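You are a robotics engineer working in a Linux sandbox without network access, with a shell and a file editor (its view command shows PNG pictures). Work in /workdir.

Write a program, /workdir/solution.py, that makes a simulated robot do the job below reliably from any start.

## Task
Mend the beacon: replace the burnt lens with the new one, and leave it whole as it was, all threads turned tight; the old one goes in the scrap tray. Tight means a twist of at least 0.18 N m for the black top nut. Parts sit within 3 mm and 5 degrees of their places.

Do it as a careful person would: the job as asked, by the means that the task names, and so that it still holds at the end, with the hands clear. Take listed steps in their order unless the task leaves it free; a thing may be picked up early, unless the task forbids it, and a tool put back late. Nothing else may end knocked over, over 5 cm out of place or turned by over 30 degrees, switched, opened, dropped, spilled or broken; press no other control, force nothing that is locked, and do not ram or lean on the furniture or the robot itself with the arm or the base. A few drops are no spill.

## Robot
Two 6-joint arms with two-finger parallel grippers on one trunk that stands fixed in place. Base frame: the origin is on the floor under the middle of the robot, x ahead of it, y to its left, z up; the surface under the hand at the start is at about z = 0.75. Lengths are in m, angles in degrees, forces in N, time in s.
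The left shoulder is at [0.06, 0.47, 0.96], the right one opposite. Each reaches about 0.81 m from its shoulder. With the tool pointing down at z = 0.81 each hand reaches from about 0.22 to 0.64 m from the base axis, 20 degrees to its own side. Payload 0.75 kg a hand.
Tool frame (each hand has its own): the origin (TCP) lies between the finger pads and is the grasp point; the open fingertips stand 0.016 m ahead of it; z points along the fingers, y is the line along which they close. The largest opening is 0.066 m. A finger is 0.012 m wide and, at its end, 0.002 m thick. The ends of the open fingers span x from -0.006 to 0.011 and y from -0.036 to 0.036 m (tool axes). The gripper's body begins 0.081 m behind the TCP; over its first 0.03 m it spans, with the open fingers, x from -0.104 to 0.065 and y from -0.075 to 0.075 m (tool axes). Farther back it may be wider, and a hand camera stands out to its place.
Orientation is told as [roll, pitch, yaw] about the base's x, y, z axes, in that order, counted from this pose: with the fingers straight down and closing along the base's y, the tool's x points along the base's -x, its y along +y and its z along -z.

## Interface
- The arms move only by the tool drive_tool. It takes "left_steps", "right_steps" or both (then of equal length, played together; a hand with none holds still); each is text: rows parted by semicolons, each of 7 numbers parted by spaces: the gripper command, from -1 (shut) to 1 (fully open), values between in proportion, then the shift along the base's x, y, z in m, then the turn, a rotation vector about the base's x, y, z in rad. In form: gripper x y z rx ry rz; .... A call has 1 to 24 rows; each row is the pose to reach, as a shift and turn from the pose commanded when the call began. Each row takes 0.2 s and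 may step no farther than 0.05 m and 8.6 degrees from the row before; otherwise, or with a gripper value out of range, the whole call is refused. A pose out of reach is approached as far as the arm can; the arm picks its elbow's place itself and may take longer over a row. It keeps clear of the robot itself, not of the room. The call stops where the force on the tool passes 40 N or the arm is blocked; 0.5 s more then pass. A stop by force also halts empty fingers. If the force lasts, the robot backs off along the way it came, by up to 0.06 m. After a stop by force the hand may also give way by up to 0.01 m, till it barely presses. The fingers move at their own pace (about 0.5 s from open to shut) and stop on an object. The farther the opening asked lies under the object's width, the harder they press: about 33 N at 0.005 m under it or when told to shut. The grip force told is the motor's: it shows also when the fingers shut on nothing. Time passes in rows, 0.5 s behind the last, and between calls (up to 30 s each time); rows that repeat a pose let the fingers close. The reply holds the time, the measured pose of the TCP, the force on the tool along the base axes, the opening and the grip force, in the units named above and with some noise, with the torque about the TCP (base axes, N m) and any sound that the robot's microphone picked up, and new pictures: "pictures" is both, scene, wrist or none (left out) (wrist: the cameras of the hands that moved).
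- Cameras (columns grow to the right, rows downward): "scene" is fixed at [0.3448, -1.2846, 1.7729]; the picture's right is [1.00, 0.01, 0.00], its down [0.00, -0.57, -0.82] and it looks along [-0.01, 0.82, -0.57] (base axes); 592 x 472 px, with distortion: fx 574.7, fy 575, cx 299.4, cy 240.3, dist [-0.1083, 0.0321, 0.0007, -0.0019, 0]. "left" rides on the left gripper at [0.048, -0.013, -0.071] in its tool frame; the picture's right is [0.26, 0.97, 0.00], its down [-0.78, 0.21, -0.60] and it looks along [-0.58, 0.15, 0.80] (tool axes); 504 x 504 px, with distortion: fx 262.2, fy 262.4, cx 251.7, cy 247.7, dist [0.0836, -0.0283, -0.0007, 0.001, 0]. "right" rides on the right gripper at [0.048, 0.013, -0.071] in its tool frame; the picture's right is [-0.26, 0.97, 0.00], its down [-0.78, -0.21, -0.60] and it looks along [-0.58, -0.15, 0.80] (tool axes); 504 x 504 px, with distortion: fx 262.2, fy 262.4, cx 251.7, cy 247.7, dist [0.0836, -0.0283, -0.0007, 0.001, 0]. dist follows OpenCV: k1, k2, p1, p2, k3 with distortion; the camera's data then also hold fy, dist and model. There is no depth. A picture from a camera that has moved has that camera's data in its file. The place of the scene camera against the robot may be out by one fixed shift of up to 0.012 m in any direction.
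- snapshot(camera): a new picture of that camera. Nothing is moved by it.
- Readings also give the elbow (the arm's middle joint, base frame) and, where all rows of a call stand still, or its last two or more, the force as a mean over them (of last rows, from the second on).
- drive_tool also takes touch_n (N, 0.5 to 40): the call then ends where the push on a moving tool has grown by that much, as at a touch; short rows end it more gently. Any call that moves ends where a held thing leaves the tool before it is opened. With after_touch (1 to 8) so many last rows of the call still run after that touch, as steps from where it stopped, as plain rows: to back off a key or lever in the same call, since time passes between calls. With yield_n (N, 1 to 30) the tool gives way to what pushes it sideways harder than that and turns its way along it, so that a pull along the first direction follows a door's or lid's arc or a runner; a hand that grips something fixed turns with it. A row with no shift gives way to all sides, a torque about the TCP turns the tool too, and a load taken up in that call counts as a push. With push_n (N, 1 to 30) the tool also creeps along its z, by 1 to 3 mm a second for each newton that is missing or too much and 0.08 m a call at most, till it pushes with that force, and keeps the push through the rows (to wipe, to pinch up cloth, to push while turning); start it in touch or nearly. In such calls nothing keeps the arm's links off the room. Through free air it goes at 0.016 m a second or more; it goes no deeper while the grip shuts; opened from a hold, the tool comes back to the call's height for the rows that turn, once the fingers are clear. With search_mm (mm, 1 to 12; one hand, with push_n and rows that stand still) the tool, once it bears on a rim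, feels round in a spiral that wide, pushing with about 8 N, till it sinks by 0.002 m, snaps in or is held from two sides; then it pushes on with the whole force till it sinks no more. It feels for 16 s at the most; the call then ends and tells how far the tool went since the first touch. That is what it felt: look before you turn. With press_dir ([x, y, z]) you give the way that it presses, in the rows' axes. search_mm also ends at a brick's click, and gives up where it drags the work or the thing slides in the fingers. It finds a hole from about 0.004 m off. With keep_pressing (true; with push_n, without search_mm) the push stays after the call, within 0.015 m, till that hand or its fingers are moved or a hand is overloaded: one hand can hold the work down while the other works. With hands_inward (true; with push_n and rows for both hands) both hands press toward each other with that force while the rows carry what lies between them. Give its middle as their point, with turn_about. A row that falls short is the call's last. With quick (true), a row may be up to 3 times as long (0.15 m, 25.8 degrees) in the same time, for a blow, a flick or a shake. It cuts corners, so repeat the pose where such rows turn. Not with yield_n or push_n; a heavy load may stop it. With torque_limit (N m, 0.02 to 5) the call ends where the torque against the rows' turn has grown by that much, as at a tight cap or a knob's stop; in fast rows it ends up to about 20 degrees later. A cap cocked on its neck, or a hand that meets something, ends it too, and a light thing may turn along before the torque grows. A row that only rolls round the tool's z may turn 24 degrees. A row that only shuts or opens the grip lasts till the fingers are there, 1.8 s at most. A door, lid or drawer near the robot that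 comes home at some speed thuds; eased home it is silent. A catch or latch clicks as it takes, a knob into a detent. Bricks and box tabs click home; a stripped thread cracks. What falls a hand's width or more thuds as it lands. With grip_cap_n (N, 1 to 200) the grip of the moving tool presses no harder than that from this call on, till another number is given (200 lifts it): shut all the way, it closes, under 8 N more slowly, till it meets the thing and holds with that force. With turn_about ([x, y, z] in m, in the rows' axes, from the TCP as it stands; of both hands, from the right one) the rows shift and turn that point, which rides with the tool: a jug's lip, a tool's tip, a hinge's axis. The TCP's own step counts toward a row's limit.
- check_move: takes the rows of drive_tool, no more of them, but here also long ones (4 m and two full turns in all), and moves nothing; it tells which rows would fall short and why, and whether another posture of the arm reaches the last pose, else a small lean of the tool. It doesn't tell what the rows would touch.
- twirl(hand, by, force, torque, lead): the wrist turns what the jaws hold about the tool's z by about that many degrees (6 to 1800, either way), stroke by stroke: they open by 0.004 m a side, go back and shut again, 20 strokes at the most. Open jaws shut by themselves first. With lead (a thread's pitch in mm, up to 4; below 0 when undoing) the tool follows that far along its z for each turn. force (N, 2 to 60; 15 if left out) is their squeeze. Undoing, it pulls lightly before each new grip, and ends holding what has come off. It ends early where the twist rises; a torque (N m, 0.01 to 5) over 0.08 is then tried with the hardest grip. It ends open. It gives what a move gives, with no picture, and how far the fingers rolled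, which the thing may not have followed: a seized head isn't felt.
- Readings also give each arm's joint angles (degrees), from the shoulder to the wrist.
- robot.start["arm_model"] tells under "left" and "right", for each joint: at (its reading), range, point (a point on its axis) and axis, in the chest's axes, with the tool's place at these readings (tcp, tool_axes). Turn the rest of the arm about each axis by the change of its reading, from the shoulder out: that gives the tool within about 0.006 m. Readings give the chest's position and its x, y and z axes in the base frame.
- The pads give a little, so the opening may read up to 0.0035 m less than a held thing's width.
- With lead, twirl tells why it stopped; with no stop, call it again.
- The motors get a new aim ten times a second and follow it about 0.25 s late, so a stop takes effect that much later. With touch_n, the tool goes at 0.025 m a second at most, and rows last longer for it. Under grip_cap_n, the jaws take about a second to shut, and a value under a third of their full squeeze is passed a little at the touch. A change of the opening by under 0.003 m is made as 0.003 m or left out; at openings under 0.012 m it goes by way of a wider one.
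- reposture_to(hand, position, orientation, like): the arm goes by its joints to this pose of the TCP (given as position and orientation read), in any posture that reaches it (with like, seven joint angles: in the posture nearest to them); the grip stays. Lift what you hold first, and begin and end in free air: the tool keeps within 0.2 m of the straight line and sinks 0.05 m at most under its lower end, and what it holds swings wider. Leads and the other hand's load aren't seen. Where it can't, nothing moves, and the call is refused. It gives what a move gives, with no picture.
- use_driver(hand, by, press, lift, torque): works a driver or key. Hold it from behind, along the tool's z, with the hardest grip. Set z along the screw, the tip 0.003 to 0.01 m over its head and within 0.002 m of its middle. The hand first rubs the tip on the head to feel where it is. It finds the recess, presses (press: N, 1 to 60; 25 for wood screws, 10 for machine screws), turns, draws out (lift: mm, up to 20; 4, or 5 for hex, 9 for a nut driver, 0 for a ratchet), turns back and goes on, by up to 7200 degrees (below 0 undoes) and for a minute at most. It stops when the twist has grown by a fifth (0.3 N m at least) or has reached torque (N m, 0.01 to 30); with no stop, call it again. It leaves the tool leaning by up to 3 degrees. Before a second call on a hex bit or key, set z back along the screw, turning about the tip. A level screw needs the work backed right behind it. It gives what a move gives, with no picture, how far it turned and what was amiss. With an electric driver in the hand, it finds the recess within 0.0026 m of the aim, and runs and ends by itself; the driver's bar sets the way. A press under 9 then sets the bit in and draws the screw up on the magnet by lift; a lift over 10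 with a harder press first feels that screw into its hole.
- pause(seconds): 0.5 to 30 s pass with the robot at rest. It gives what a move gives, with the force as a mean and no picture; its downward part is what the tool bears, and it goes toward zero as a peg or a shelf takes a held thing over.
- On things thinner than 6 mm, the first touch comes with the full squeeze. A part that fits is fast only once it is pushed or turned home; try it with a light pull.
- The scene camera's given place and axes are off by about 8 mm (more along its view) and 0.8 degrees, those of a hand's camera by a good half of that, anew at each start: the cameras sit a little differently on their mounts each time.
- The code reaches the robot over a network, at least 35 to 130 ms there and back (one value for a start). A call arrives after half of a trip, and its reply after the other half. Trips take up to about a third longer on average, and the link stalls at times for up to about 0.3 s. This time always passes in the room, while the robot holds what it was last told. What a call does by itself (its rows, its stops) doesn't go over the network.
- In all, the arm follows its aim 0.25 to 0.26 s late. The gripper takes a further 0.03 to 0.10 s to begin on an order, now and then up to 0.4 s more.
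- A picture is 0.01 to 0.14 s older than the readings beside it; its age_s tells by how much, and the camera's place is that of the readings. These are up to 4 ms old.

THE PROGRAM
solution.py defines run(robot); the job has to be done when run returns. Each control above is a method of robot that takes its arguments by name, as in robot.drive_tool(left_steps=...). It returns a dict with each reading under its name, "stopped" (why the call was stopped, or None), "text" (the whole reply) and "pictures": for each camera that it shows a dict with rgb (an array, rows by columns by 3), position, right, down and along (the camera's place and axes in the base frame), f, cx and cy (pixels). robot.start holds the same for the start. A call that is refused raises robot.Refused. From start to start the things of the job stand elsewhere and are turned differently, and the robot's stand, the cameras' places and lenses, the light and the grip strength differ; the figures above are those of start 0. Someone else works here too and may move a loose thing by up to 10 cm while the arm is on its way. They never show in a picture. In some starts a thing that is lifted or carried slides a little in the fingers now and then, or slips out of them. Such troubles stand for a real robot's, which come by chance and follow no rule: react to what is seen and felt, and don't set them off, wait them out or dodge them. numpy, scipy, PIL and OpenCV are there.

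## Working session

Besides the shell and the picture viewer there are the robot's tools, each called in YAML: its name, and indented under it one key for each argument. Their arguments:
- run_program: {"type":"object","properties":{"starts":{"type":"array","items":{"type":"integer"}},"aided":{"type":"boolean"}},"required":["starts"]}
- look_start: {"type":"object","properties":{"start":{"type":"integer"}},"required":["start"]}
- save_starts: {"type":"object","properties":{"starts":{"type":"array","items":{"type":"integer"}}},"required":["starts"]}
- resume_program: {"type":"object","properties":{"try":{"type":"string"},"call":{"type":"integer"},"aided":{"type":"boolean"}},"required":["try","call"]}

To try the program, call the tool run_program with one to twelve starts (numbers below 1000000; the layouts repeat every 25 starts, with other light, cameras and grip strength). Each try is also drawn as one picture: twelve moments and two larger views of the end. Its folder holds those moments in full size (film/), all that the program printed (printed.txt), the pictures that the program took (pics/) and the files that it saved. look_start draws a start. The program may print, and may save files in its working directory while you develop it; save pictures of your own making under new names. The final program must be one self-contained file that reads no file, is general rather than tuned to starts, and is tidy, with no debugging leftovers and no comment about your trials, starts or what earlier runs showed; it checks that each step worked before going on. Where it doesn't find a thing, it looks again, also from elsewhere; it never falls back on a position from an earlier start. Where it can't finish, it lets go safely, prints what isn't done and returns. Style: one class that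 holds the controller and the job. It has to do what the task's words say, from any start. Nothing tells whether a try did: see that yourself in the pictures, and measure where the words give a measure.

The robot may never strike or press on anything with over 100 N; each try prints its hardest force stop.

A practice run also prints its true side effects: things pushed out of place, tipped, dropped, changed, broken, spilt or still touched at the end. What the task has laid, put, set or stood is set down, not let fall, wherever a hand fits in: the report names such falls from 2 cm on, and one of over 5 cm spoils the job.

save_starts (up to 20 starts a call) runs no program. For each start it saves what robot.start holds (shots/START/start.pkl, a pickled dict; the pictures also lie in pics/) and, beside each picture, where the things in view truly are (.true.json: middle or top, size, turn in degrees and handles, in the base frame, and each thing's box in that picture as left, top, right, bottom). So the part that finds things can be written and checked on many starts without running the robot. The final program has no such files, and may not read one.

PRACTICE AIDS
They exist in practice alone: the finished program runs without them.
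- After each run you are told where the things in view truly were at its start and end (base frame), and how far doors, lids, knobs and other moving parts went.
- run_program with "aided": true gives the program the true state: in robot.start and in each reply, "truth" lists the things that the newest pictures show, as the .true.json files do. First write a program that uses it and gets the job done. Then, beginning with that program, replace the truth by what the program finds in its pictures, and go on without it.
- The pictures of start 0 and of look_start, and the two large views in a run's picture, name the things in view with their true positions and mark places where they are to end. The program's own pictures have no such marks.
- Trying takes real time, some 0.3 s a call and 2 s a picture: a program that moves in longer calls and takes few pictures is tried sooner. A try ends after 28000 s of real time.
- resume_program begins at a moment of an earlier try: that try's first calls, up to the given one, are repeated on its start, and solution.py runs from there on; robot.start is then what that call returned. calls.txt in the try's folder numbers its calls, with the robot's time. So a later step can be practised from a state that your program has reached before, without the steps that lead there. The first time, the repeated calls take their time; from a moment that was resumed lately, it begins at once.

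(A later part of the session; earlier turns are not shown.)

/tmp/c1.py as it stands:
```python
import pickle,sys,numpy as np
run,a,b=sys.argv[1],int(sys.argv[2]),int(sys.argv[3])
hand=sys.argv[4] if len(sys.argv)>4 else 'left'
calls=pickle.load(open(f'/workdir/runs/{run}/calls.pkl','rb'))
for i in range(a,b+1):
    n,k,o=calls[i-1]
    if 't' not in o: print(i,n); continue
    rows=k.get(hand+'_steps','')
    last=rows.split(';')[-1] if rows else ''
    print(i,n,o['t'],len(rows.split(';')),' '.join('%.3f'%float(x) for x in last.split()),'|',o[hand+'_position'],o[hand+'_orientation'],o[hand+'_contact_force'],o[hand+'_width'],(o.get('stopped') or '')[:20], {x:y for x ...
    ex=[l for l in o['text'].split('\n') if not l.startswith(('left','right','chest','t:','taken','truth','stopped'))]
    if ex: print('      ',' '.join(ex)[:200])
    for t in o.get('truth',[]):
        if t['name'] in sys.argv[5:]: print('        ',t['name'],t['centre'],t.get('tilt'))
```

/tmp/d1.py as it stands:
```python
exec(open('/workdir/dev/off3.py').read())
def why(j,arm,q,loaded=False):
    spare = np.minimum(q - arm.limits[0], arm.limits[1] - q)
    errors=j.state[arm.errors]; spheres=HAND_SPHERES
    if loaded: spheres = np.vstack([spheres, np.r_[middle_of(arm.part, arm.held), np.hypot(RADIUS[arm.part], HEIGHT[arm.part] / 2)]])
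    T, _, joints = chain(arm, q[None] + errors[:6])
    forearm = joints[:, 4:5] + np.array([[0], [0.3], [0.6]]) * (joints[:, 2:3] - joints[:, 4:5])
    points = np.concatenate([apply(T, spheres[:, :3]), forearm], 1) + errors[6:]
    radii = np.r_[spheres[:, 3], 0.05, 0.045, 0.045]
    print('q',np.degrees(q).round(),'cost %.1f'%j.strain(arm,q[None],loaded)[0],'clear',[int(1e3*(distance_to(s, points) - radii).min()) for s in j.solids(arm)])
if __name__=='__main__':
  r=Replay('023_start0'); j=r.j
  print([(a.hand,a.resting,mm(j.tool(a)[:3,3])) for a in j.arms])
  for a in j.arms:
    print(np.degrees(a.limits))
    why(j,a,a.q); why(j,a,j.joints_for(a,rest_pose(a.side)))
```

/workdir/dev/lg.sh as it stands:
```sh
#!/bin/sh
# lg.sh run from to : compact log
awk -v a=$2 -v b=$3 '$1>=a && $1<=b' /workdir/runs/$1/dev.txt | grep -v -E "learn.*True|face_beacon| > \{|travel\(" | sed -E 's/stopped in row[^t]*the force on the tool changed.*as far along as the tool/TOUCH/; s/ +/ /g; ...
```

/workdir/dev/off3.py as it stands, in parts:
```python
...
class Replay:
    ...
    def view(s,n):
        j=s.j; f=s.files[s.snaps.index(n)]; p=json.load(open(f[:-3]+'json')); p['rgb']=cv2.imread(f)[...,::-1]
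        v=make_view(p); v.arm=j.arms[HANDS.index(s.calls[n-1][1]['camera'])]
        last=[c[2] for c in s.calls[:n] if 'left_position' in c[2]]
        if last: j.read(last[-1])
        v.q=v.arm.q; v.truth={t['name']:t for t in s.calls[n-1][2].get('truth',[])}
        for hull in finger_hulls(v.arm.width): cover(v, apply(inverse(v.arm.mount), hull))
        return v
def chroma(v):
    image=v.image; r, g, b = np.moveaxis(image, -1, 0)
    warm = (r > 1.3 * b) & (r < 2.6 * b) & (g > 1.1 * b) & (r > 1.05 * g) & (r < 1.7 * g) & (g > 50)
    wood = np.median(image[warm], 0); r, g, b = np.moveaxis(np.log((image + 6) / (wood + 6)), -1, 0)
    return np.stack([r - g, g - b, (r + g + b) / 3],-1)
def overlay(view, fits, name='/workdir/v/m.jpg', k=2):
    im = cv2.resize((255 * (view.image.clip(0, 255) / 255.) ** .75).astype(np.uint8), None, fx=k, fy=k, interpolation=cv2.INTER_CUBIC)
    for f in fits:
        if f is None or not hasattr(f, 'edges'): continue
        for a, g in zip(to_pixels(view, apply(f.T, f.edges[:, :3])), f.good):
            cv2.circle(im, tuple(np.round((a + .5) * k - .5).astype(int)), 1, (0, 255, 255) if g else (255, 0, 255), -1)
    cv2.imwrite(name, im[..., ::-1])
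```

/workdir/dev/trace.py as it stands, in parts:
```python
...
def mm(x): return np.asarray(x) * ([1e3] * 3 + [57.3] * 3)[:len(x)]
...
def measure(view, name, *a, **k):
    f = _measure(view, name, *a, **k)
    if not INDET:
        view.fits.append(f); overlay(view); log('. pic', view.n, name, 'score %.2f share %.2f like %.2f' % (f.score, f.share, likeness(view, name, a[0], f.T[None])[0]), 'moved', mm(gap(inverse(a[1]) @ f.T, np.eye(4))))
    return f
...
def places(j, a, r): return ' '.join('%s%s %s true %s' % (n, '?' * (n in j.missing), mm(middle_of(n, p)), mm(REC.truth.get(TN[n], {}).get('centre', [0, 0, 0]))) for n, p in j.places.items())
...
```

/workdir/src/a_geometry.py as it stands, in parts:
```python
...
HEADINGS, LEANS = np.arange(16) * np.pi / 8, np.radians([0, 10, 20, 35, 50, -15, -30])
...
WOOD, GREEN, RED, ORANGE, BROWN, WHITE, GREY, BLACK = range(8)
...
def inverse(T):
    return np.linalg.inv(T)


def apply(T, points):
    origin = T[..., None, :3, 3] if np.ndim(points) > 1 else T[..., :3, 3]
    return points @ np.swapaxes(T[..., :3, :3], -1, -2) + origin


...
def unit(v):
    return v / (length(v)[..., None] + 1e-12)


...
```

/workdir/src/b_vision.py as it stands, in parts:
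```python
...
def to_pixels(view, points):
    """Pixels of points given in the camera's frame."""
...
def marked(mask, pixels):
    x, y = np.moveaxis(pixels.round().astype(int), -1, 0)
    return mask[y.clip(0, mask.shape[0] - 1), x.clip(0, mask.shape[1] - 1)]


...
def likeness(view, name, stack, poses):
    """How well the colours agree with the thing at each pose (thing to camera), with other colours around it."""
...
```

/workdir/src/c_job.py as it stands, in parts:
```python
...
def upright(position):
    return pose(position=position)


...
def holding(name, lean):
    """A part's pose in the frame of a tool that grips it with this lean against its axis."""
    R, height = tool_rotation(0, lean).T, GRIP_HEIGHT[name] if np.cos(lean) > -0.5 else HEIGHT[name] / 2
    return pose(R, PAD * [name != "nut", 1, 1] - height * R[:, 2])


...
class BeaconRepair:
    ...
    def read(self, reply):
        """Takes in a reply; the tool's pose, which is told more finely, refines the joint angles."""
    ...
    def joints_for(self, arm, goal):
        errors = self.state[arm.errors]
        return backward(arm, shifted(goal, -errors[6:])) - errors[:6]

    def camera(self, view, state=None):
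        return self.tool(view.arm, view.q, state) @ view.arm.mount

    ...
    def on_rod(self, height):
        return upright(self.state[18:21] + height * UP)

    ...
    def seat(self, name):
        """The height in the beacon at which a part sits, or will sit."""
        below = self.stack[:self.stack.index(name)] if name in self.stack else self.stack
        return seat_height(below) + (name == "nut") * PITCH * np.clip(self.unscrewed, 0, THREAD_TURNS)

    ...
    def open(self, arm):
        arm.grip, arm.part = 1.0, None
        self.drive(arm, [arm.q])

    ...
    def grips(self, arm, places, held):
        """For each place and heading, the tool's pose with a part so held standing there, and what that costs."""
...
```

```bash
cd /workdir && sh dev/lg.sh 024_start23 20 45 200 | grep -v detect; sh dev/lg.sh 024_start23 120 151 260
```

```text
 20 42 find_beacon([..])
 20 42 . pic 20 beacon score 0.02 share 0.38 like 0.07 moved [5.0 -11.7 28.7 1.2 -0.6 -0.2]
 20 42 . pic 16 beacon score 0.27 share 1.00 like 0.04 moved [28.8 71.0 -42.5 -2.2 2.6 2.8]
 22 48 . pic 22 beacon score 0.99 share 1.00 like 0.96 moved [1.3 -3.8 6.0 -0.0 -0.6 -0.4]
 24 50 . pic 24 beacon score 0.95 share 1.00 like 0.96 moved [-0.4 -0.1 -1.3 -0.3 0.1 0.1]
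 26 55 . pic 26 beacon score 0.97 share 1.00 like 0.97 moved [-1.9 2.1 0.7 0.1 0.4 0.4]
 30 67 . pic 30 beacon score 0.97 share 1.00 like 0.86 moved [-10.1 -0.4 1.7 1.1 -0.6 -2.0]
 32 70 . pic 32 beacon score 0.96 share 1.00 like 0.91 moved [-1.3 -1.0 -1.5 -0.1 0.4 -0.4]
 34 73 . pic 34 beacon score 0.95 share 1.00 like 0.97 moved [1.2 0.1 0.6 0.0 -0.1 0.3]
 34 73 survey ends -> None new [472.0 223.6 763.0] true [472.0 218.0 766.0] tray [387.3 -147.9 764.0] true [386.0 -149.0 764.0]
 34 73 unscrew()
 36 82 . pic 36 beacon score 0.95 share 1.00 like 0.96 moved [-0.2 -1.5 0.9 -0.0 -0.0 -0.2]
 37 84 plan_strokes() -> left swing 135 lean 0
 38 86 wind(, -2.3562) -> None turns 0.00 tcp-B [0.9 -0.6 180.4] w 66.0 Fz -0.6 M 0.04
 39 86 . pic 39 beacon score 0.82 share 0.97 like 0.60 moved [-0.7 -0.5 0.7 -0.1 0.2 -0.2]
 45 91 aim(left, [0.0 0.0 9.0], [488.9 128.0 905.9]) -> None tcp-B [0.7 -0.6 178.4] w 66.0 Fz 0.3 M 0.01
 120 207 . pic 120 beacon score 0.91 share 1.00 like 0.96 moved [1.0 0.1 -0.5 0.0 -0.1 0.2]
 122 212 reach(left, [490 127 937] h-45 l10, 0.0080, touch_n=15) -> None miss [-0.2 -0.1 2.0 -0.4 -0.2 -0.1]
 122 212 aim(left, [2.0 0.0 9.0], [489.4 127.4 927.9]) -> None tcp-B [-0.9 1.2 185.2] w 65.6 Fz 1.1 M -0.07
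 123 215 shut(left, nut, 25) -> True tcp-B [-2.4 1.6 180.9] w 26.2 Fz -0.5 M -0.02
 124 216 rise(left, 0.0150, 0.0060) -> None tcp-B [-2.7 1.8 194.4] w 26.2 Fz -1.5 M -0.03 foot-B [-0.4 0.3 175.8] tilt [0.1 -0.2]
 125 217 rise(left, 0.0122, 0.0100) -> None tcp-B [-2.0 1.3 206.5] w 26.2 Fz -2.3 M -0.05 foot-B [0.4 -0.3 187.9] tilt [0.1 -0.2]
 126 217 . pic 126 nut score 0.94 share 0.73 like 0.96 moved [-0.5 -0.1 0.5 0.3 -0.8 0.0]
 126 217 set_down(left, [], [], 0)
 126 217 !!! set_down RuntimeError("the nut can't be set down as it is held") 
 126 217 recover()
 129 219 . pic 129 nut score 0.91 share 0.71 like 0.96 moved [-0.1 0.1 0.1 0.3 -0.2 -0.3]
 129 219 set_down(left, [], [], 0)
 129 219 !!! set_down RuntimeError("the nut can't be set down as it is held") 
 129 219 recover()
 132 220 . pic 132 nut score 0.94 share 0.73 like 0.96 moved [-0.0 -0.0 -0.0 -0.2 0.2 -0.3]
 132 220 set_down(left, [], [], 0)
 132 220 !!! set_down RuntimeError("the nut can't be set down as it is held") 
 132 220 recover()
 135 222 . pic 135 nut score 0.91 share 0.76 like 0.96 moved [-0.0 -0.1 0.1 -1.0 -0.3 -0.3]
 135 222 set_down(left, [], [], 0)
 135 222 !!! set_down RuntimeError("the nut can't be set down as it is held") 
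 135 222 recover()
 138 224 . pic 138 nut score 0.94 share 0.76 like 0.96 moved [0.1 -0.1 -0.1 -0.5 -0.2 0.3]
 138 224 set_down(left, [], [], 0)
 138 224 !!! set_down RuntimeError("the nut can't be set down as it is held") 
 138 224 recover()
 141 225 . pic 141 nut score 0.91 share 0.76 like 0.96 moved [0.1 -0.1 -0.2 -0.2 0.1 0.0]
 141 225 set_down(left, [], [], 0)
 141 225 !!! set_down RuntimeError("the nut can't be set down as it is held") 
 141 225 recover()
 143 227 leave()
 145 233 rise(left, -0.1959, 0.0030, touch_n=4) -> stopped in row 24 (left hand): the force on the tool changed by as much as was asked; the commanded pose now lies on the row's line, as far along as the tool got tcp-B [-2.6 1.9 181.5] w 26.2 Fz -1.2 M -0.04 f
 147 235 rise(left, -0.1692, 0.0030, touch_n=4) -> stopped in row 3 (left hand): the force on the tool changed by as much as was asked; the commanded pose now lies on the row's line, as far along as the tool got tcp-B [-2.4 1.8 181.0] w 26.2 Fz 0.2 M -0.03 foo
 147 235 lower(left, 0.7500) -> 0.1627 tcp-B [-2.4 1.8 181.0] w 26.2 Fz 0.2 M -0.03 foot-B [-0.6 0.0 162.8] tilt [-0.7 1.0]
 151 244 END mishaps {"the nut can't be set down as it is held": 6} corner [300.0 405.0] ["the burnt lens isn't in the scrap tray", "the new lens isn't in", "the beacon isn't whole", "the nut isn't drawn tight", "the work isn't checked"] cpu 15
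```

```bash
cd /workdir && grep -n -A14 "slipped" runs/024_start3/dev.txt | grep -v "learn\| > " | cut -c1-330 | head -30; cat > /tmp/e1.py <<'E'
exec(open('/tmp/d1.py').read().split("if __name__")[0])
r=Replay('024_start3'); j=r.j
for n,p in j.places.items(): print(n,mm(p[:3,3]),p[:3,2])
print(j.stack,j.missing,mm(j.state[18:21]))
p=j.places['sounder']
for arm in j.arms:
  for lean in LEANS:
    T,c=j.grips(arm,p[None],holding('sounder',lean)); k=c.argmin()
    print(arm.hand,np.degrees(lean),c.min(), 'put', j.grips(arm,j.on_rod(j.seat('sounder'))[None],holding('sounder',lean))[1].min())
    if lean==0: why(j,arm,j.joints_for(arm,T[0,k]))
E
python3 /tmp/e1.py
```

```text
148: 135   234    !!! travel RuntimeError('the sounder slipped out of the fingers') 
149- 135   234  recover()
150- 138   237  find(sounder)
151- 139   240   travel(left, [342 293 967] h-34 l14) -> None miss [-0.0  1.4 -3.1  0.3  0.5  0.1]
152- 141   246   travel(left, [326 176 967] h34 l14) -> None miss [-0.3  1.2 -0.7  0.2  0.2  0.1]
153- 144   255   travel(left, [446 277 983] h-103 l3) -> None miss [-0.5  0.6 -0.7  0.3 -0.1  0.1]
154- 146   260   travel(left, [ 210  330 1070] h-57 l6) -> None miss [-1.0 -1.3 -2.2  0.3  0.4  0.0]
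155- 148   266   travel(right, [366  89 939] h63 l26) -> None miss [ 0.2 -0.9  0.2 -0.3  0.1  0.2]
156- 149   266   . pic 149 detect sounder merit 0.48 score 0.63 [459.1 415.2 729.8] tilt 99
157- 149   266  find ends -> None new [337.4 199.2 763.0] true [342.0 198.0 766.0] tray [ 402.0 -219.0  764.0] true [ 405.0 -218.0  764.0] nut [450.6 170.4 760.9] true [457.0 167.0 761.0] sounder [442.7 370.6 759.0] true [308.0 149.0 762.0]
158- 149   266  shift(red, to_tray=False, park=True)
159- 149   266   pick(left, red, [355  68 850] h-0 l0, [357  67 879] h-45 l0)
160- 149   266    face_beacon(left, [357  67 879] h-45 l0)
161- 151   274     travel(right, [ 210 -330 1070] h57 l6) -> None miss [-0.2  0.2 -0.8 -0.2  0.0 -0.1]
162- 152   278     travel(left, [355  68 975] h-45 l0) -> None miss [1.5 1.0 0.1 0.0 0.1 0.2]
--
280: 272   457  END mishaps {'the sounder slipped out of the fingers': 1, 'no grip serves to move the sounder': 6} corner [250.0 350.0] ["the beacon isn't whole", "the nut isn't drawn tight", "the work isn't checked"] cpu 28
tray [ 402.04 -218.97  750.  ] [ 0. -0.  1.]
nut [450.64 170.39 749.87] [ 0. -0.  1.]
sounder [431.42 366.59 759.01] [ 0.94  0.33 -0.  ]
burnt [ 402.96 -218.44  754.43] [-0.  0.  1.]
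['green', 'new', 'red'] set() [355.76  69.4  749.84]
left 0.0 103.70373213705194 put 1.2591213768130494
q [ -4. 109.   0. -50. 148. -47.] cost 310.5 clear [-39, 250, 190, 223, -50, 655, 210, 254, 266, 150, 4, 530]
left 10.0 102.92668634963191 put 2.122885036440466
left 20.0 102.24102174329664 put 2.8347741221508977
left 35.0 101.53289872214066 put 7.022080501631589
left 50.0 101.51095715657998 put 18.56147278250195
left -14.999999999999998 102.57243134310905 put 2.3461726779477194
left -29.999999999999996 101.64673909613042 put 5.377026090585998
right 0.0 103.70373213705194 put 621.7638682622812
q [ 57. 100.   0.  77. 140.  74.] cost 310.8 clear [-5, 0, 228, 385, 332, 220, -5, -29, -17, 113, 280, 116]
right 10.0 102.92668634963191 put 411.51075351912266
right 20.0 102.24102174329664 put 4.066693619945915
right 35.0 101.53289872214066 put 6.553466233338151
right 50.0 101.51095715657998 put 16.743344464789626
right -14.999999999999998 102.57243134310905 put 7.866356783043658
right -29.999999999999996 101.64673909613042 put 6.3154399406411095
```

```bash
cd /workdir && cat > /tmp/e2.py <<'E'
exec(open('/workdir/dev/off3.py').read())
r=Replay('024_start3'); j=r.j
ims=[]
for n in (140,142,145,149):
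    v=r.view(n); t=v.truth.get('white sounder'); print(n,t)
    cam=j.camera(v); to=inverse(cam)
    true=upright([.304,.152,.75])
    print(' pix',to_pixels(v,apply(to,true[:3,3])))
    for P in (true,):
        print(' like',likeness(v,'sounder',[],(to@P)[None]))
        f=measure(v,'sounder',[],to@P,10,tilt=.15); print(' score',f.score,f.share,likeness(v,'sounder',[],f.T[None]))
    overlay(v,[f],f'/tmp/o{n}.jpg',1); im=cv2.imread(f'/tmp/o{n}.jpg'); m=im.copy(); m[v.masks[WHITE]]=(255,0,0); m[v.blind]//=2; ims.append(np.vstack([im,m]))
cv2.imwrite('/workdir/v/m.jpg',np.hstack(ims))
E
python3 /tmp/e2.py
```

```text
140 {'name': 'white sounder', 'centre': [0.308, 0.149, 0.762], 'size': [0.05, 0.05, 0.024], 'yaw': -4.0, 'tilt': 180, 'foot_top_z': [0.75, 0.774]}
 pix [99.43 49.64]
 like [0.68]
 score 0.7777777777777778 1.0 [0.56]
142 {'name': 'white sounder', 'centre': [0.308, 0.149, 0.762], 'size': [0.05, 0.05, 0.024], 'yaw': -4.0, 'tilt': 180, 'foot_top_z': [0.75, 0.774]}
 pix [274.31 -16.64]
 like [0.94]
 score 1.0 0.6666666666666666 [0.94]
145 {'name': 'white sounder', 'centre': [0.308, 0.149, 0.762], 'size': [0.05, 0.05, 0.024], 'yaw': -4.0, 'tilt': 180, 'foot_top_z': [0.75, 0.774]}
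 pix [138.91 202.57]
 like [0.6]
 score 0.0 0.0 [0.6]
149 {'name': 'white sounder', 'centre': [0.308, 0.149, 0.762], 'size': [0.05, 0.05, 0.024], 'yaw': -4.0, 'tilt': 180, 'foot_top_z': [0.75, 0.774]}
 pix [348.7  -15.36]
 like [0.94]
 score 1.0 0.4090909090909091 [0.94]
```

View /workdir/v/m.jpg

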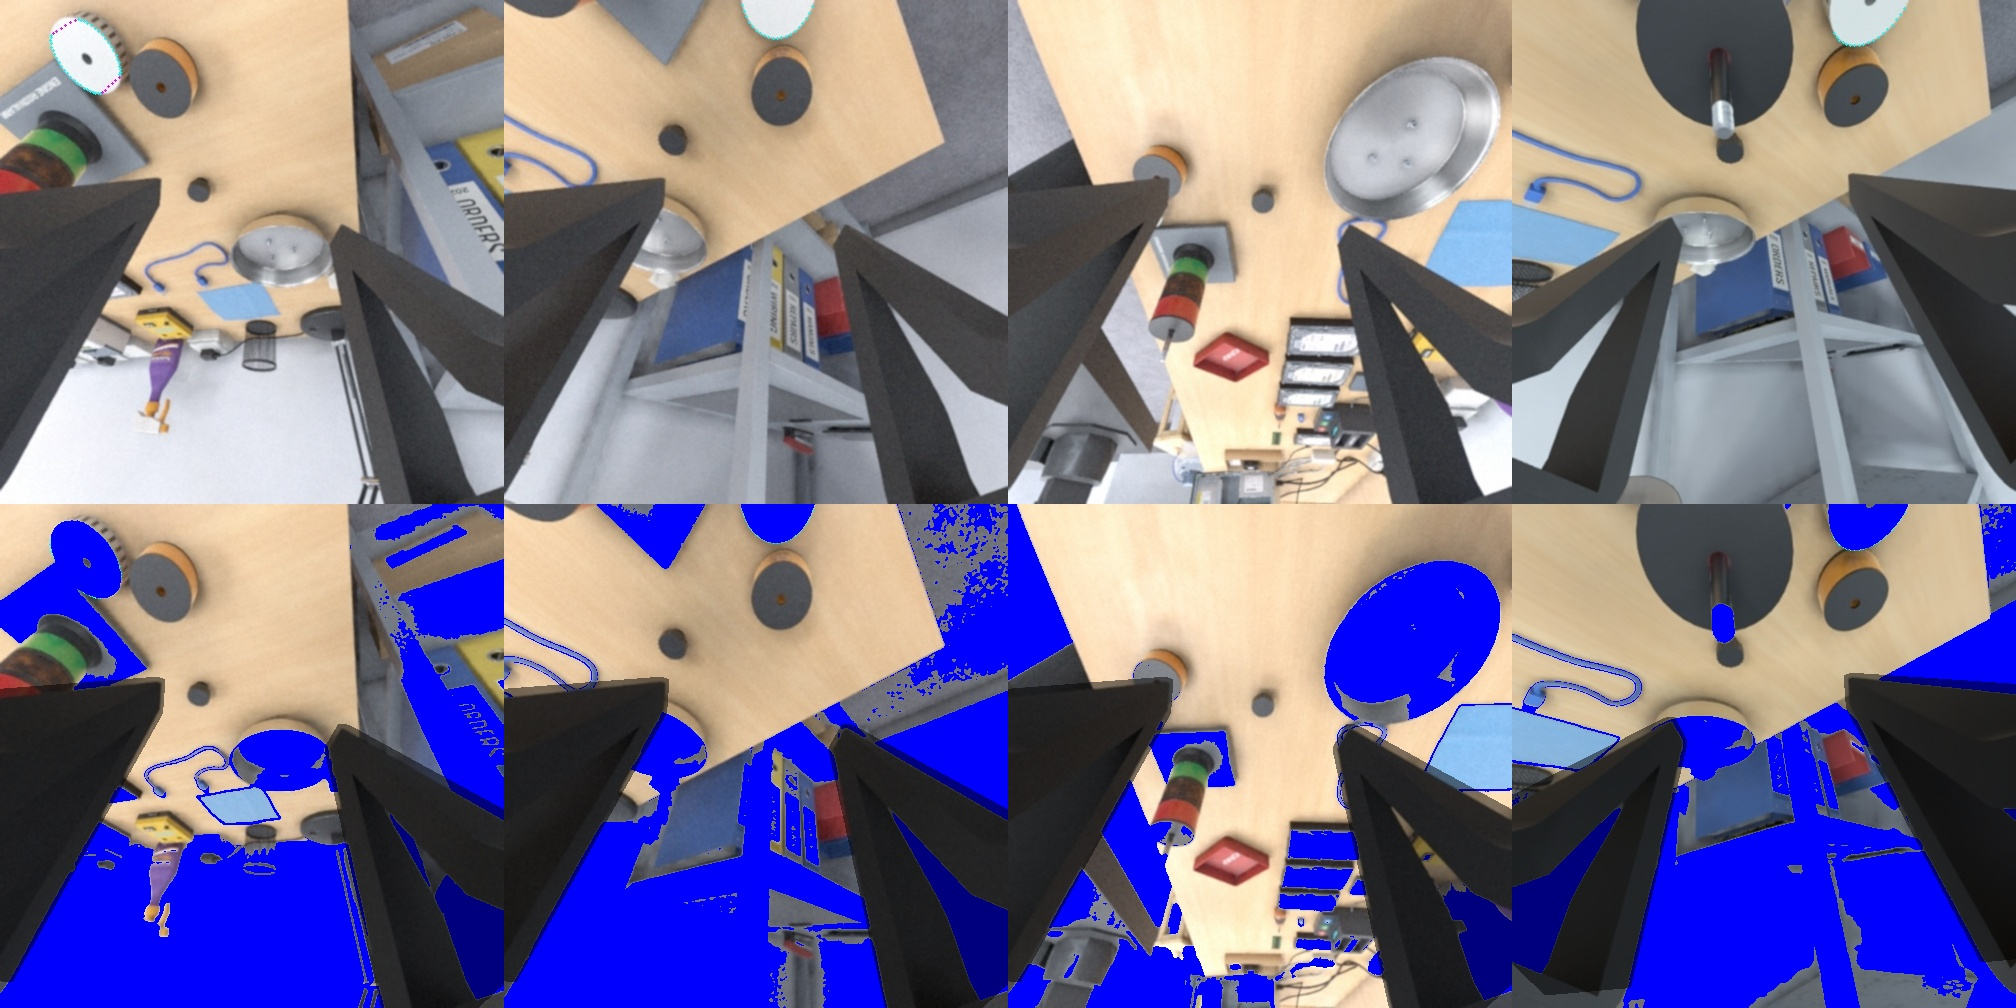

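```bash
cd /workdir && cat > /tmp/e3.py <<'E'
exec(open('/workdir/dev/off3.py').read())
r=Replay('024_start3'); j=r.j
out=[]
for n in r.snaps:
    t={t['name']:t for t in r.calls[n-1][2].get('truth',[])}.get('white sounder')
    if not t: continue
    v=r.view(n); to=inverse(j.camera(v)); p=apply(to,np.array(t['centre'])+[-.004,.003,0]); px=to_pixels(v,p)
    ang=np.degrees(np.arccos(abs(unit(p)@to[:3,2])))
    if (px>45).all() and (px<460).all() and not marked(v.blind,px[None])[0] and ang>25:
        h=int(262*.04/p[2]); x,y=px.astype(int)
        if min(x,y)<h or max(x,y)>503-h: continue
        im=cv2.resize(cv2.imread(r.files[r.snaps.index(n)])[y-h:y+h,x-h:x+h],(260,260),interpolation=cv2.INTER_CUBIC)
        cv2.putText(im,f"{n} tilt {t['tilt']}",(4,16),0,.5,(0,0,255),1); out.append((t['tilt']>90,im))
a=[im for f,im in out if not f][:6]; b=[im for f,im in out if f][:6]
print(len(a),len(b))
pad=lambda l:np.hstack(l+[np.zeros((260,260,3),np.uint8)]*(6-len(l)))
cv2.imwrite('/workdir/v/m.jpg',np.vstack([pad(a),pad(b)]))
E
python3 /tmp/e3.py
```

```text
6 4
```

View /workdir/v/m.jpg

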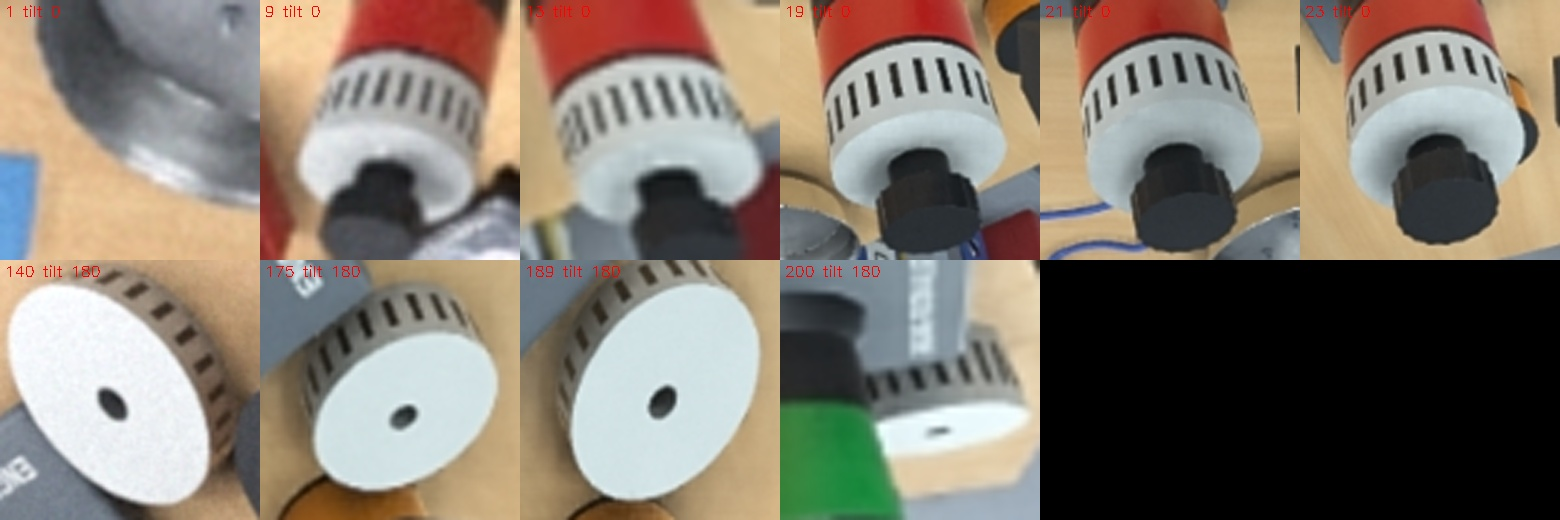

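```bash
cd /workdir && for r in 22 10 5; do echo "== $r"; grep -n -B7 -A3 '!!!' runs/024_start$r/dev.txt | grep -v "learn\| > " | sed -E 's/ +/ /g' | cut -c1-210 | head -42; done
```

```text
== 22
191- 200 352 . pic 200 burnt score 1.00 share 1.00 like 0.96 moved [-0.1 -0.5 -0.4 -0.5 0.0 0.0]
192- 200 352 set_down ends -> None new [305.1 141.2 763.0] true [302.0 142.0 766.0] tray [ 258.0 -132.9 764.0] true [ 258.0 -131.0 764.0] nut [385.6 35.5 759.5] true [386.0 34.0 761.0] sounder [351.1 230.5 761.
193- 200 352 shift(new)
194- 200 352 pick(left, new, [305 141 747] h-0 l0, [306 142 776] h-113 l20)
195- 201 357 travel(right, [ 210 -330 1070] h57 l6) -> None miss [ 0.6 0.2 -1.3 -0.2 0.4 -0.0]
196- 202 362 travel(left, [313 160 828] h-113 l20) -> None miss [-1.3 -0.1 1.5 0.0 -0.3 -0.1]
197- 203 362 . pic 203 new score 0.79 share 1.00 like 0.04 moved [-2.5 -0.4 2.3 -0.9 0.1 -0.5]
198: 203 362 !!! pick RuntimeError("the new lens isn't where it was") 
199- 203 362 recover()
200- 205 364 find(new)
201- 206 370 travel(left, [257 231 961] h-53 l14) -> None miss [-1.3 0.4 -0.5 0.1 0.1 -0.1]
--
208- 222 414 travel(right, [ 395 -318 1027] h27 l11) -> None miss [ 0.3 -0.1 -2.3 -0.1 0.2 -0.0]
209- 224 418 travel(right, [ 333 -375 1027] h85 l11) -> None miss [-0.5 0.0 -1.5 -0.2 0.4 0.2]
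210- 226 423 travel(right, [ 210 -330 1070] h57 l6) -> None miss [ 0.3 1.8 -1.2 -0.2 0.1 -0.0]
211- 227 428 travel(left, [ 254 72 1018] h-30 l11) -> None miss [-0.6 -1.5 -0.7 -0.1 -0.1 0.2]
212- 229 431 travel(left, [419 160 989] h-35 l23) -> None miss [-0.1 0.1 -0.4 -0.1 -0.2 -0.1]
213- 231 436 travel(left, [291 300 951] h-9 l34) -> None miss [-0.7 0.2 -2.0 0.6 0.2 0.2]
214- 234 444 travel(left, [234 391 989] h-51 l23) -> None miss [ 0.8 0.7 -1.2 -0.1 0.1 0.2]
215: 235 444 !!! find RuntimeError("the new lens isn't to be seen") 
216- 235 444 recover()
217- 237 446 find(new)
218- 238 450 travel(left, [257 231 961] h-53 l14) -> None miss [-1.0 0.7 -1.4 0.3 -0.0 -0.2]
== 10
495- 483 788 wind(, 0.2260) -> None turns 0.18 tcp-B [ 0.4 -0.1 182.3] w 26.3 Fz 0.4 M 0.41
496- 486 792 check()
497- 487 796 travel(left, [294 237 988] h-47 l26) -> None miss [-1.4 0.4 -4.7 0.7 0.5 -0.0]
498- 488 796 . pic 488 beacon score 0.96 share 0.98 like 0.84 moved [ 0.9 -1.6 1.9 -0.3 -0.1 0.0]
500- 488 796 . pic 488 nut score 0.56 share 1.00 like 0.88 moved [-11.4 13.9 15.0 -0.4 -12.9 -0.1]
501- 488 796 is_on_rod(pic488, nut, 0.0050) -> False 
502: 488 796 !!! check RuntimeError("the beacon doesn't look whole") 
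503- 488 796 recover()
504- 490 798 check()
505- 491 798 travel(left, [295 237 988] h-47 l26) -> None miss [-0.8 -0.9 -0.7 -0.2 0.2 -0.3]
506- 492 798 . pic 492 beacon score 0.91 share 0.99 like 0.84 moved [ 0.2 -0.1 0.6 -0.2 -0.0 0.2]
508- 492 798 . pic 492 nut score 0.59 share 1.00 like 0.91 moved [-8.9 10.8 11.5 -0.9 -8.5 -0.1]
509- 492 798 is_on_rod(pic492, nut, 0.0050) -> False 
510: 492 798 !!! check RuntimeError("the beacon doesn't look whole") 
511- 492 798 recover()
512- 494 800 check()
513- 495 801 travel(left, [295 237 988] h-47 l26) -> None miss [-0.7 -0.1 -0.6 0.0 0.2 -0.1]
514- 496 801 . pic 496 beacon score 0.95 share 0.99 like 0.84 moved [-0.2 -0.2 -0.0 -0.1 -0.0 -0.0]
516- 496 801 . pic 496 nut score 0.59 share 1.00 like 0.91 moved [-10.5 13.1 13.1 1.5 -9.5 -0.1]
517- 496 801 is_on_rod(pic496, nut, 0.0050) -> False 
518: 496 801 !!! check RuntimeError("the beacon doesn't look whole") 
519- 496 801 recover()
520- 498 803 check()
521- 499 803 travel(left, [295 237 988] h-47 l26) -> None miss [-0.5 0.2 -0.8 0.1 0.1 -0.1]
522- 500 803 . pic 500 beacon score 0.93 share 0.99 like 0.84 moved [ 0.0 0.0 -0.1 -0.1 -0.0 -0.1]
524- 500 803 . pic 500 nut score 0.59 share 1.00 like 0.94 moved [ -9.9 12.1 12.8 -1.0 -10.9 -0.1]
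525- 500 803 is_on_rod(pic500, nut, 0.0050) -> False 
526: 500 803 !!! check RuntimeError("the beacon doesn't look whole") 
527- 500 803 recover()
528- 502 805 check()
529- 503 806 travel(left, [295 237 988] h-47 l26) -> None miss [-0.4 1.4 -1.4 0.4 0.2 0.2]
== 5
98- 102 189 reach(left, [408 6 933] h-125 l7, 0.0050) -> None miss [-0.6 0.5 -1.1 0.3 0.0 0.1]
99- 105 192 aim(left, [0.0 0.0 9.0], [407.6 5.4 908.2]) -> None tcp-B [ 0.5 0.8 186.9] w 65.7 Fz 1.2 M 0.03
100- 106 193 shut(left, nut, 200) -> True tcp-B [ 0.5 1.1 187.0] w 25.6 Fz 0.0 M 0.04
101- 107 198 wind(, 1.2566) -> None turns 2.80 tcp-B [ -0.3 0.0 187.2] w 25.6 Fz 0.0 M -0.09
102- 109 204 wind(, -1.2566) -> None turns 2.80 tcp-B [ -0.9 -0.7 186.9] w 65.7 Fz -0.8 M 0.05
103- 110 204 . pic 110 beacon score 0.97 share 0.93 like 0.60 moved [ 0.1 0.1 -0.1 0.1 -0.0 0.0]
105: 113 207 !!! reach RuntimeError("the hand didn't get to its place") 
106- 113 207 recover()
107- 115 209 unscrew()
108- 116 213 travel(left, [400 39 977] h-53 l6) -> None miss [-1.2 0.3 0.7 0.2 0.1 0.2]
```

```bash
cd /workdir && grep -n '!!!' runs/024_start0/dev.txt | cut -c1-120; grep -B16 -A22 "slide home" runs/024_start0/dev.txt | grep -v "learn" | sed -E 's/stopped in row[^t]*the force on the tool changed.*as far along as the tool/TOUCH/; s/ +/ /g' | cut -c1-220 | head -60
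```

```text
327: 354   632    !!! thread RuntimeError("the red lens didn't slide home") 
383: 408   711    !!! travel RuntimeError('there is no clear way for the hand') 
414: 441   758    !!! travel RuntimeError('there is no clear way for the hand') 
419: 445   761   !!! set_down RuntimeError("the sounder can't be set down as it is held") 
 341 614 . pic 341 beacon score 1.00 share 0.50 like 0.60 moved [ 0.0 -0.3 -0.9 0.8 0.7 0.2]
 342 617 travel(left, [428 -9 966] h-47 l19) -> None miss [ 0.9 0.1 -4.7 0.3 0.0 -0.1]
 343 618 reach(left, [428 -9 951] h-47 l19, 0.0050) -> None miss [-1.2 0.2 0.4 0.2 0.3 -0.3]
 344 618 . pic 344 red score 0.85 share 0.77 like 0.74 moved [-0.0 0.0 0.0 -0.0 -0.0 0.0]
 344 618 . pic 344 beacon score 0.98 share 0.62 like 0.40 moved [-0.4 0.2 1.1 0.6 0.3 -0.0]
 347 621 aim(left, [10.1 0.1 26.0], [428.0 -9.6 749.8]) -> None tcp-B [ 0.6 -0.9 196.8] w 48.8 Fz -0.3 M 0.06 foot-B [ -0.1 -0.3 168.9] tilt [0.1 0.4]
 348 623 rise(left, -0.0122, 0.0030, touch_n=4) -> None tcp-B [ 2.0 -0.7 184.6] w 48.8 Fz 4.2 M -0.03 foot-B [ 1.5 -0.2 156.7] tilt [-0.3 0.5]
 349 625 > {'touch_n': 12} stopped in row 5 (left hand): the force on the tool changed by as much as was asked; the commanded pose now lies on the row's line, as far along as the tool got
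 350 626 rise(left, -0.0507, 0.0080, touch_n=12) -> stopped in row 5 (left hand): the force on the tool changed by as much as was asked; the commanded pose now lies on the row's line, as far along as the tool got tcp-B [
 351 629 > {'touch_n': 4} stopped in row 13 (left hand): the force on the tool changed by as much as was asked; the commanded pose now lies on the row's line, as far along as the tool got
 352 630 rise(left, -0.0505, 0.0030, touch_n=4) -> stopped in row 13 (left hand): the force on the tool changed by as much as was asked; the commanded pose now lies on the row's line, as far along as the tool got tcp-B [
 353 631 > {'touch_n': 4} stopped in row 4 (left hand): the force on the tool changed by as much as was asked; the commanded pose now lies on the row's line, as far along as the tool got
 354 632 rise(left, -0.0333, 0.0030, touch_n=4) -> stopped in row 4 (left hand): the force on the tool changed by as much as was asked; the commanded pose now lies on the row's line, as far along as the tool got tcp-B [ 
 354 632 lower(left, 0.8498) -> 0.0264 tcp-B [ 1.3 0.1 154.3] w 48.8 Fz -1.1 M 0.01 foot-B [ 0.5 0.7 126.4] tilt [0.2 0.2]
 354 632 !!! thread RuntimeError("the red lens didn't slide home") 
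 354 632 recover()
 357 636 rise(left, 0.0629, 0.0100) -> None tcp-B [ 0.9 0.1 214.5] w 48.8 Fz -1.6 M 0.06 foot-B [ 0.1 0.9 186.5] tilt [ 0.3 -0.0]
 358 636 . pic 358 red score 0.66 share 0.76 like 0.82 moved [-2.1 2.4 5.3 0.7 -0.6 -0.1]
 358 636 set_down(left, [], [], 0)
 360 644 travel(left, [390 186 828] h-91 l19) -> None miss [ 1.7 0.2 1.9 0.1 -0.3 0.1]
 361 644 . pic 361 red score 0.94 share 0.72 like 0.94 moved [ 1.3 -1.6 -5.1 1.7 2.7 -0.2]
 361 644 shows(pic361, [390 190 750] h-0 l0, 0.0340, 0) -> True 
 364 649 > {'touch_n': 4} stopped in row 6 (left hand): the force on the tool changed by as much as was asked; the commanded pose now lies on the row's line, as far along as the tool got
 365 650 rise(left, -0.0125, 0.0030, touch_n=4) -> stopped in row 6 (left hand): the force on the tool changed by as much as was asked; the commanded pose now lies on the row's line, as far along as the tool got tcp-B [-
 365 650 lower(left, 0.7500) -> 0.0017 tcp-B [-37.2 199.0 29.8] w 48.8 Fz -0.3 M 0.05 foot-B [-37.0 199.4 1.9] tilt [-0.3 0.1]
 369 654 . pic 369 red score 1.00 share 1.00 like 0.92 moved [ 0.9 -1.7 -0.8 -0.1 -1.1 -0.3]
 369 654 set_down ends -> None tray [ 435.4 -157.6 764.0] true [ 437.0 -159.0 764.0] nut [370.6 109.5 763.3] true [371.0 108.0 761.0] sounder [531.1 68.0 764.2] true [531.0 68.0 762.0] burnt [ 436.3 -154.9 771.9] true [ 
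 369 654 shift(red)
 369 654 pick(left, red, [390 188 751] h-45 l0, [390 189 780] h-90 l20)
 370 656 travel(left, [390 208 832] h-90 l20) -> None miss [-2.7 -0.2 -2.4 0.4 0.7 -0.5]
 371 656 . pic 371 red score 1.00 share 1.00 like 0.89 moved [ 0.4 -0.5 -0.4 -0.3 -1.3 0.0]
 373 660 reach(left, [390 189 780] h-90 l20, 0.0080, touch_n=15) -> None miss [-0.6 0.6 -0.3 0.1 0.1 -0.1]
 379 664 aim(left, [2.0 0.0 9.0], [389.9 188.0 770.5]) -> None tcp-B [-37.4 198.7 29.3] w 65.7 Fz 0.0 M 0.00
 380 666 shut(left, red, 25) -> True tcp-B [-37.9 198.1 29.1] w 48.8 Fz 1.1 M 0.02
 381 668 rise(left, 0.0150, 0.0060) -> None tcp-B [-38.2 197.5 42.8] w 48.8 Fz -1.9 M 0.00 foot-B [-38.4 197.0 14.4] tilt [0.0 0.1]
 382 670 rise(left, 0.0408, 0.0100) -> None tcp-B [-37.4 198.2 84.2] w 48.8 Fz -2.4 M 0.00 foot-B [-37.7 197.8 55.8] tilt [ 0.2 -0.1]
 383 670 . pic 383 red score 0.83 share 0.77 like 0.82 moved [-0.1 0.9 1.0 -0.1 -0.8 0.3]
--
 708 1220 reach(right, [425 -11 930] h75 l20, 0.0050) -> None miss [-0.9 -0.8 0.2 -0.2 -0.2 -0.1]
 711 1222 aim(right, [0.0 0.0 9.0], [426.0 -8.5 906.0]) -> None tcp-B [ -0.7 -2.8 179.8] w 65.8 Fz 0.9 M 0.02
 712 1223 shut(right, nut, 200) -> True tcp-B [ -0.5 -3.1 179.7] w 26.1 Fz 2.6 M 0.11
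 713 1224 wind(, 0.3152) -> None turns 0.18 tcp-B [ -0.7 -3.0 179.7] w 26.1 Fz 0.9 M 0.37
 714 1225 wind(, 0.2330) -> None turns 0.17 tcp-B [ -0.9 -2.9 179.6] w 26.1 Fz 0.3 M 0.44
 717 1229 check()
 718 1232 travel(right, [ 372 -102 990] h52 l26) -> None miss [-1.1 -0.7 -3.4 -0.2 0.2 -0.0]
 719 1232 . pic 719 beacon score 0.86 share 0.99 like 0.86 moved [ 2.5 3.3 -2.2 0.1 0.1 0.0]
 719 1232 . pic 719 nut score 1.00 share 1.00 like 0.92 moved [ 2.4 1.5 -1.0 1.1 -0.5 0.0]
 719 1232 is_on_rod(pic719, nut, 0.0050) -> True 
 720 1234 travel(right, [ 388 -217 922] h40 l14) -> None miss [ 0.5 -1.2 0.6 -0.2 0.2 -0.2]
 721 1234 . pic 721 tray score 1.00 share 0.97 like 0.79 moved [ 2.9 -0.9 -2.2 0.5 0.8 -0.2]
 721 1234 . pic 721 burnt score 1.00 share 1.00 like 0.97 moved [ 0.1 -0.5 -0.8 -1.0 0.7 0.0]
 721 1234 leave()
 722 1237 travel(right, [ 210 -330 1070] h57 l6) -> None miss [ 1.3 0.2 -2.0 -0.4 0.5 -0.3]
 722 1237 END mishaps {"the red lens didn't slide home": 1, 'there is no clear way for the hand': 2, "the sounder can't be set down as it is held": 1} corner [300.0 355.0] [] cpu 33
```

```bash
cd /workdir && sh dev/lg.sh 024_start0 398 450 200 | cut -c1-200; python3 /tmp/c1.py 024_start5 109 113 left; cat > /tmp/e4.py <<'E'
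exec(open('/workdir/dev/off3.py').read())
ims=[]
r=Replay('024_start22'); j=r.j
for n in (203,):
    v=r.view(n); im=cv2.imread(f'/workdir/runs/024_start22/ov/{n}.jpg'); ims.append(cv2.resize(im,(700,700)))
    m=cv2.imread(r.files[r.snaps.index(n)]); m[v.masks[ORANGE]]=(255,0,0); m[v.masks[BLACK]]=(0,255,0);ims.append(cv2.resize(m,(700,700)))
    c=chroma(v)
im=cv2.imread(f'/workdir/runs/024_start10/ov/488.jpg'); ims.append(cv2.resize(im,(700,700)))
cv2.imwrite('/workdir/v/m.jpg',np.hstack(ims))
E
python3 /tmp/e4.py
```

```text
 398 697 . pic 398 sounder score 1.00 share 1.00 like 0.98 moved [2.1 -1.1 -0.4 -0.1 -0.2 0.4]
 400 700 reach(left, [533 68 776] h-67 l20, 0.0080, touch_n=15) -> None miss [-0.2 0.5 -0.1 -0.1 0.2 -0.2]
 402 702 aim(left, [2.0 0.0 9.0], [533.2 67.0 766.4]) -> None tcp-B [104.6 78.4 25.0] w 65.7 Fz 0.2 M -0.01
 403 704 shut(left, sounder, 25) -> True tcp-B [105.6 78.1 25.2] w 47.5 Fz 1.5 M -0.05
 404 705 rise(left, 0.0150, 0.0060) -> None tcp-B [106.0 77.9 37.7] w 47.5 Fz -2.7 M 0.01 foot-B [105.0 77.3 14.6] tilt [0.2 -0.2]
 405 707 rise(left, 0.0406, 0.0100) -> None tcp-B [107.0 77.1 79.8] w 47.5 Fz -2.4 M -0.02 foot-B [106.1 76.5 56.6] tilt [-0.1 -0.2]
 406 707 . pic 406 sounder score 0.97 share 0.72 like 0.74 moved [1.2 0.4 0.0 -0.8 -0.6 0.3]
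 406 707 thread(left)
 408 711 . pic 408 sounder score 0.74 share 0.78 like 0.72 moved [-1.0 1.6 5.2 -5.7 -2.5 0.2]
 408 711 . pic 408 beacon score 0.95 share 0.56 like 0.60 moved [0.3 -0.6 -0.5 0.4 0.9 -0.2]
 408 711 !!! travel RuntimeError('there is no clear way for the hand') 
 408 711 recover()
 411 714 rise(left, 0.0200, 0.0100) -> None tcp-B [-51.2 50.9 236.0] w 47.5 Fz -2.5 M 0.07 foot-B [-52.5 51.9 218.1] tilt [-5.2 4.8]
 412 714 . pic 412 sounder score 0.93 share 0.75 like 0.74 moved [0.0 -0.6 -4.1 5.1 4.9 -0.1]
 412 714 set_down(left, [], [], 0)
 414 718 . pic 414 sounder score 0.56 share 0.78 like 0.85 moved [0.2 0.5 2.0 -2.4 -4.1 -0.6]
 414 718 shows(pic414, [390 190 750] h-0 l0, 0.0340, 0) -> True 
 418 724 rise(left, -0.0126, 0.0030, touch_n=4) -> stopped in row 5 (left hand): the force on the tool changed by as much as was asked; the commanded pose now lies on the row's line, as far along as t
 420 726 rise(left, -0.0100, 0.0030, touch_n=4) -> stopped in row 4 (left hand): the force on the tool changed by as much as was asked; the commanded pose now lies on the row's line, as far along as t
 420 726 lower(left, 0.7500) -> 0.0038 tcp-B [-38.2 200.5 26.0] w 47.5 Fz -0.9 M 0.04 foot-B [-38.9 200.9 4.0] tilt [-0.1 0.2]
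 424 730 . pic 424 sounder score 0.96 share 1.00 like 0.98 moved [-1.4 -1.3 -2.4 0.5 0.6 -0.6]
 424 730 set_down ends -> None tray [435.4 -157.6 764.0] true [437.0 -159.0 764.0] nut [370.6 109.5 763.3] true [371.0 108.0 761.0] burnt [436.3 -154.9 771.9] true [437.0 -154.0 770.0] sounder [390.7 
 424 730 shift(sounder)
 424 730 pick(left, sounder, [391 188 751] h67 l0, [391 190 775] h-90 l20)
 427 739 . pic 427 sounder score 0.98 share 1.00 like 0.98 moved [1.8 -2.4 0.7 -0.4 -0.1 0.8]
 429 742 reach(left, [394 190 776] h-90 l20, 0.0080, touch_n=15) -> None miss [-1.7 -0.4 0.3 0.1 0.3 -0.3]
 435 748 aim(left, [2.0 0.0 9.0], [393.6 189.0 766.6]) -> None tcp-B [-35.3 200.8 24.6] w 65.5 Fz 1.2 M -0.01
 436 749 shut(left, sounder, 25) -> True tcp-B [-35.4 200.8 24.5] w 48.1 Fz -0.8 M 0.00
 437 751 rise(left, 0.0150, 0.0060) -> None tcp-B [-35.6 200.4 37.8] w 48.1 Fz -2.0 M 0.02 foot-B [-35.6 199.6 15.6] tilt [0.2 -0.0]
 438 752 rise(left, 0.0396, 0.0100) -> None tcp-B [-33.9 200.6 78.8] w 48.1 Fz -1.6 M 0.01 foot-B [-33.8 199.8 56.6] tilt [-0.2 -0.1]
 439 752 . pic 439 sounder score 0.92 share 0.74 like 0.88 moved [-0.2 -0.0 0.2 -0.9 0.2 -0.3]
 439 752 thread(left)
 441 758 . pic 441 sounder score 0.74 share 0.78 like 0.72 moved [1.8 0.9 5.3 -3.1 6.3 0.2]
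 441 758 . pic 441 beacon score 0.99 share 0.56 like 0.60 moved [0.2 0.2 -0.2 0.2 0.3 0.1]
 441 758 !!! travel RuntimeError('there is no clear way for the hand') 
 441 758 recover()
 444 761 rise(left, 0.0200, 0.0100) -> None tcp-B [-47.9 54.2 232.0] w 48.1 Fz -2.9 M 0.01 foot-B [-49.0 54.7 215.3] tilt [-5.3 4.6]
 445 761 . pic 445 sounder score 0.87 share 0.74 like 0.80 moved [-0.6 0.4 -4.2 6.4 -5.7 -0.5]
 445 761 set_down(left, [], [], 0)
 445 761 !!! set_down RuntimeError("the sounder can't be set down as it is held") 
 445 761 recover()
 448 764 rise(left, 0.0200, 0.0100) -> None tcp-B [-47.5 54.2 252.6] w 48.1 Fz -2.3 M 0.00 foot-B [-48.3 53.7 231.8] tilt [2.7 1.9]
 449 764 . pic 449 sounder score 0.95 share 0.74 like 0.72 moved [-0.3 -0.9 -0.8 -2.7 -1.0 0.3]
 449 764 set_down(left, [], [], 0)
109 drive_tool 204.4 23 1.000 0.004 0.003 0.001 -0.033 -0.028 -2.523 | [0.407, 0.0109, 0.937] [-0.9, -7.9, -130.1] [-3.2, 4.3, -0.8] 0.0657  {}
110 snapshot
111 drive_tool 205.4 2 1.000 0.002 0.003 0.008 -0.006 -0.014 0.002 | [0.4081, 0.0119, 0.9393] [-0.7, -7.7, -130.2] [-0.8, -0.6, -0.4] 0.0657  {}
112 drive_tool 206.4 2 1.000 0.000 0.000 -0.000 -0.003 0.001 0.002 | [0.4101, 0.0124, 0.9375] [-0.6, -8.0, -130.2] [-0.2, -0.5, -0.9] 0.0657  {}
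113 drive_tool 207.4 2 1.000 -0.006 -0.004 0.001 0.002 -0.002 0.003 | [0.4097, 0.0121, 0.9385] [-0.5, -7.9, -130.2] [2.9, -1.9, 0.0] 0.0657  {}
```

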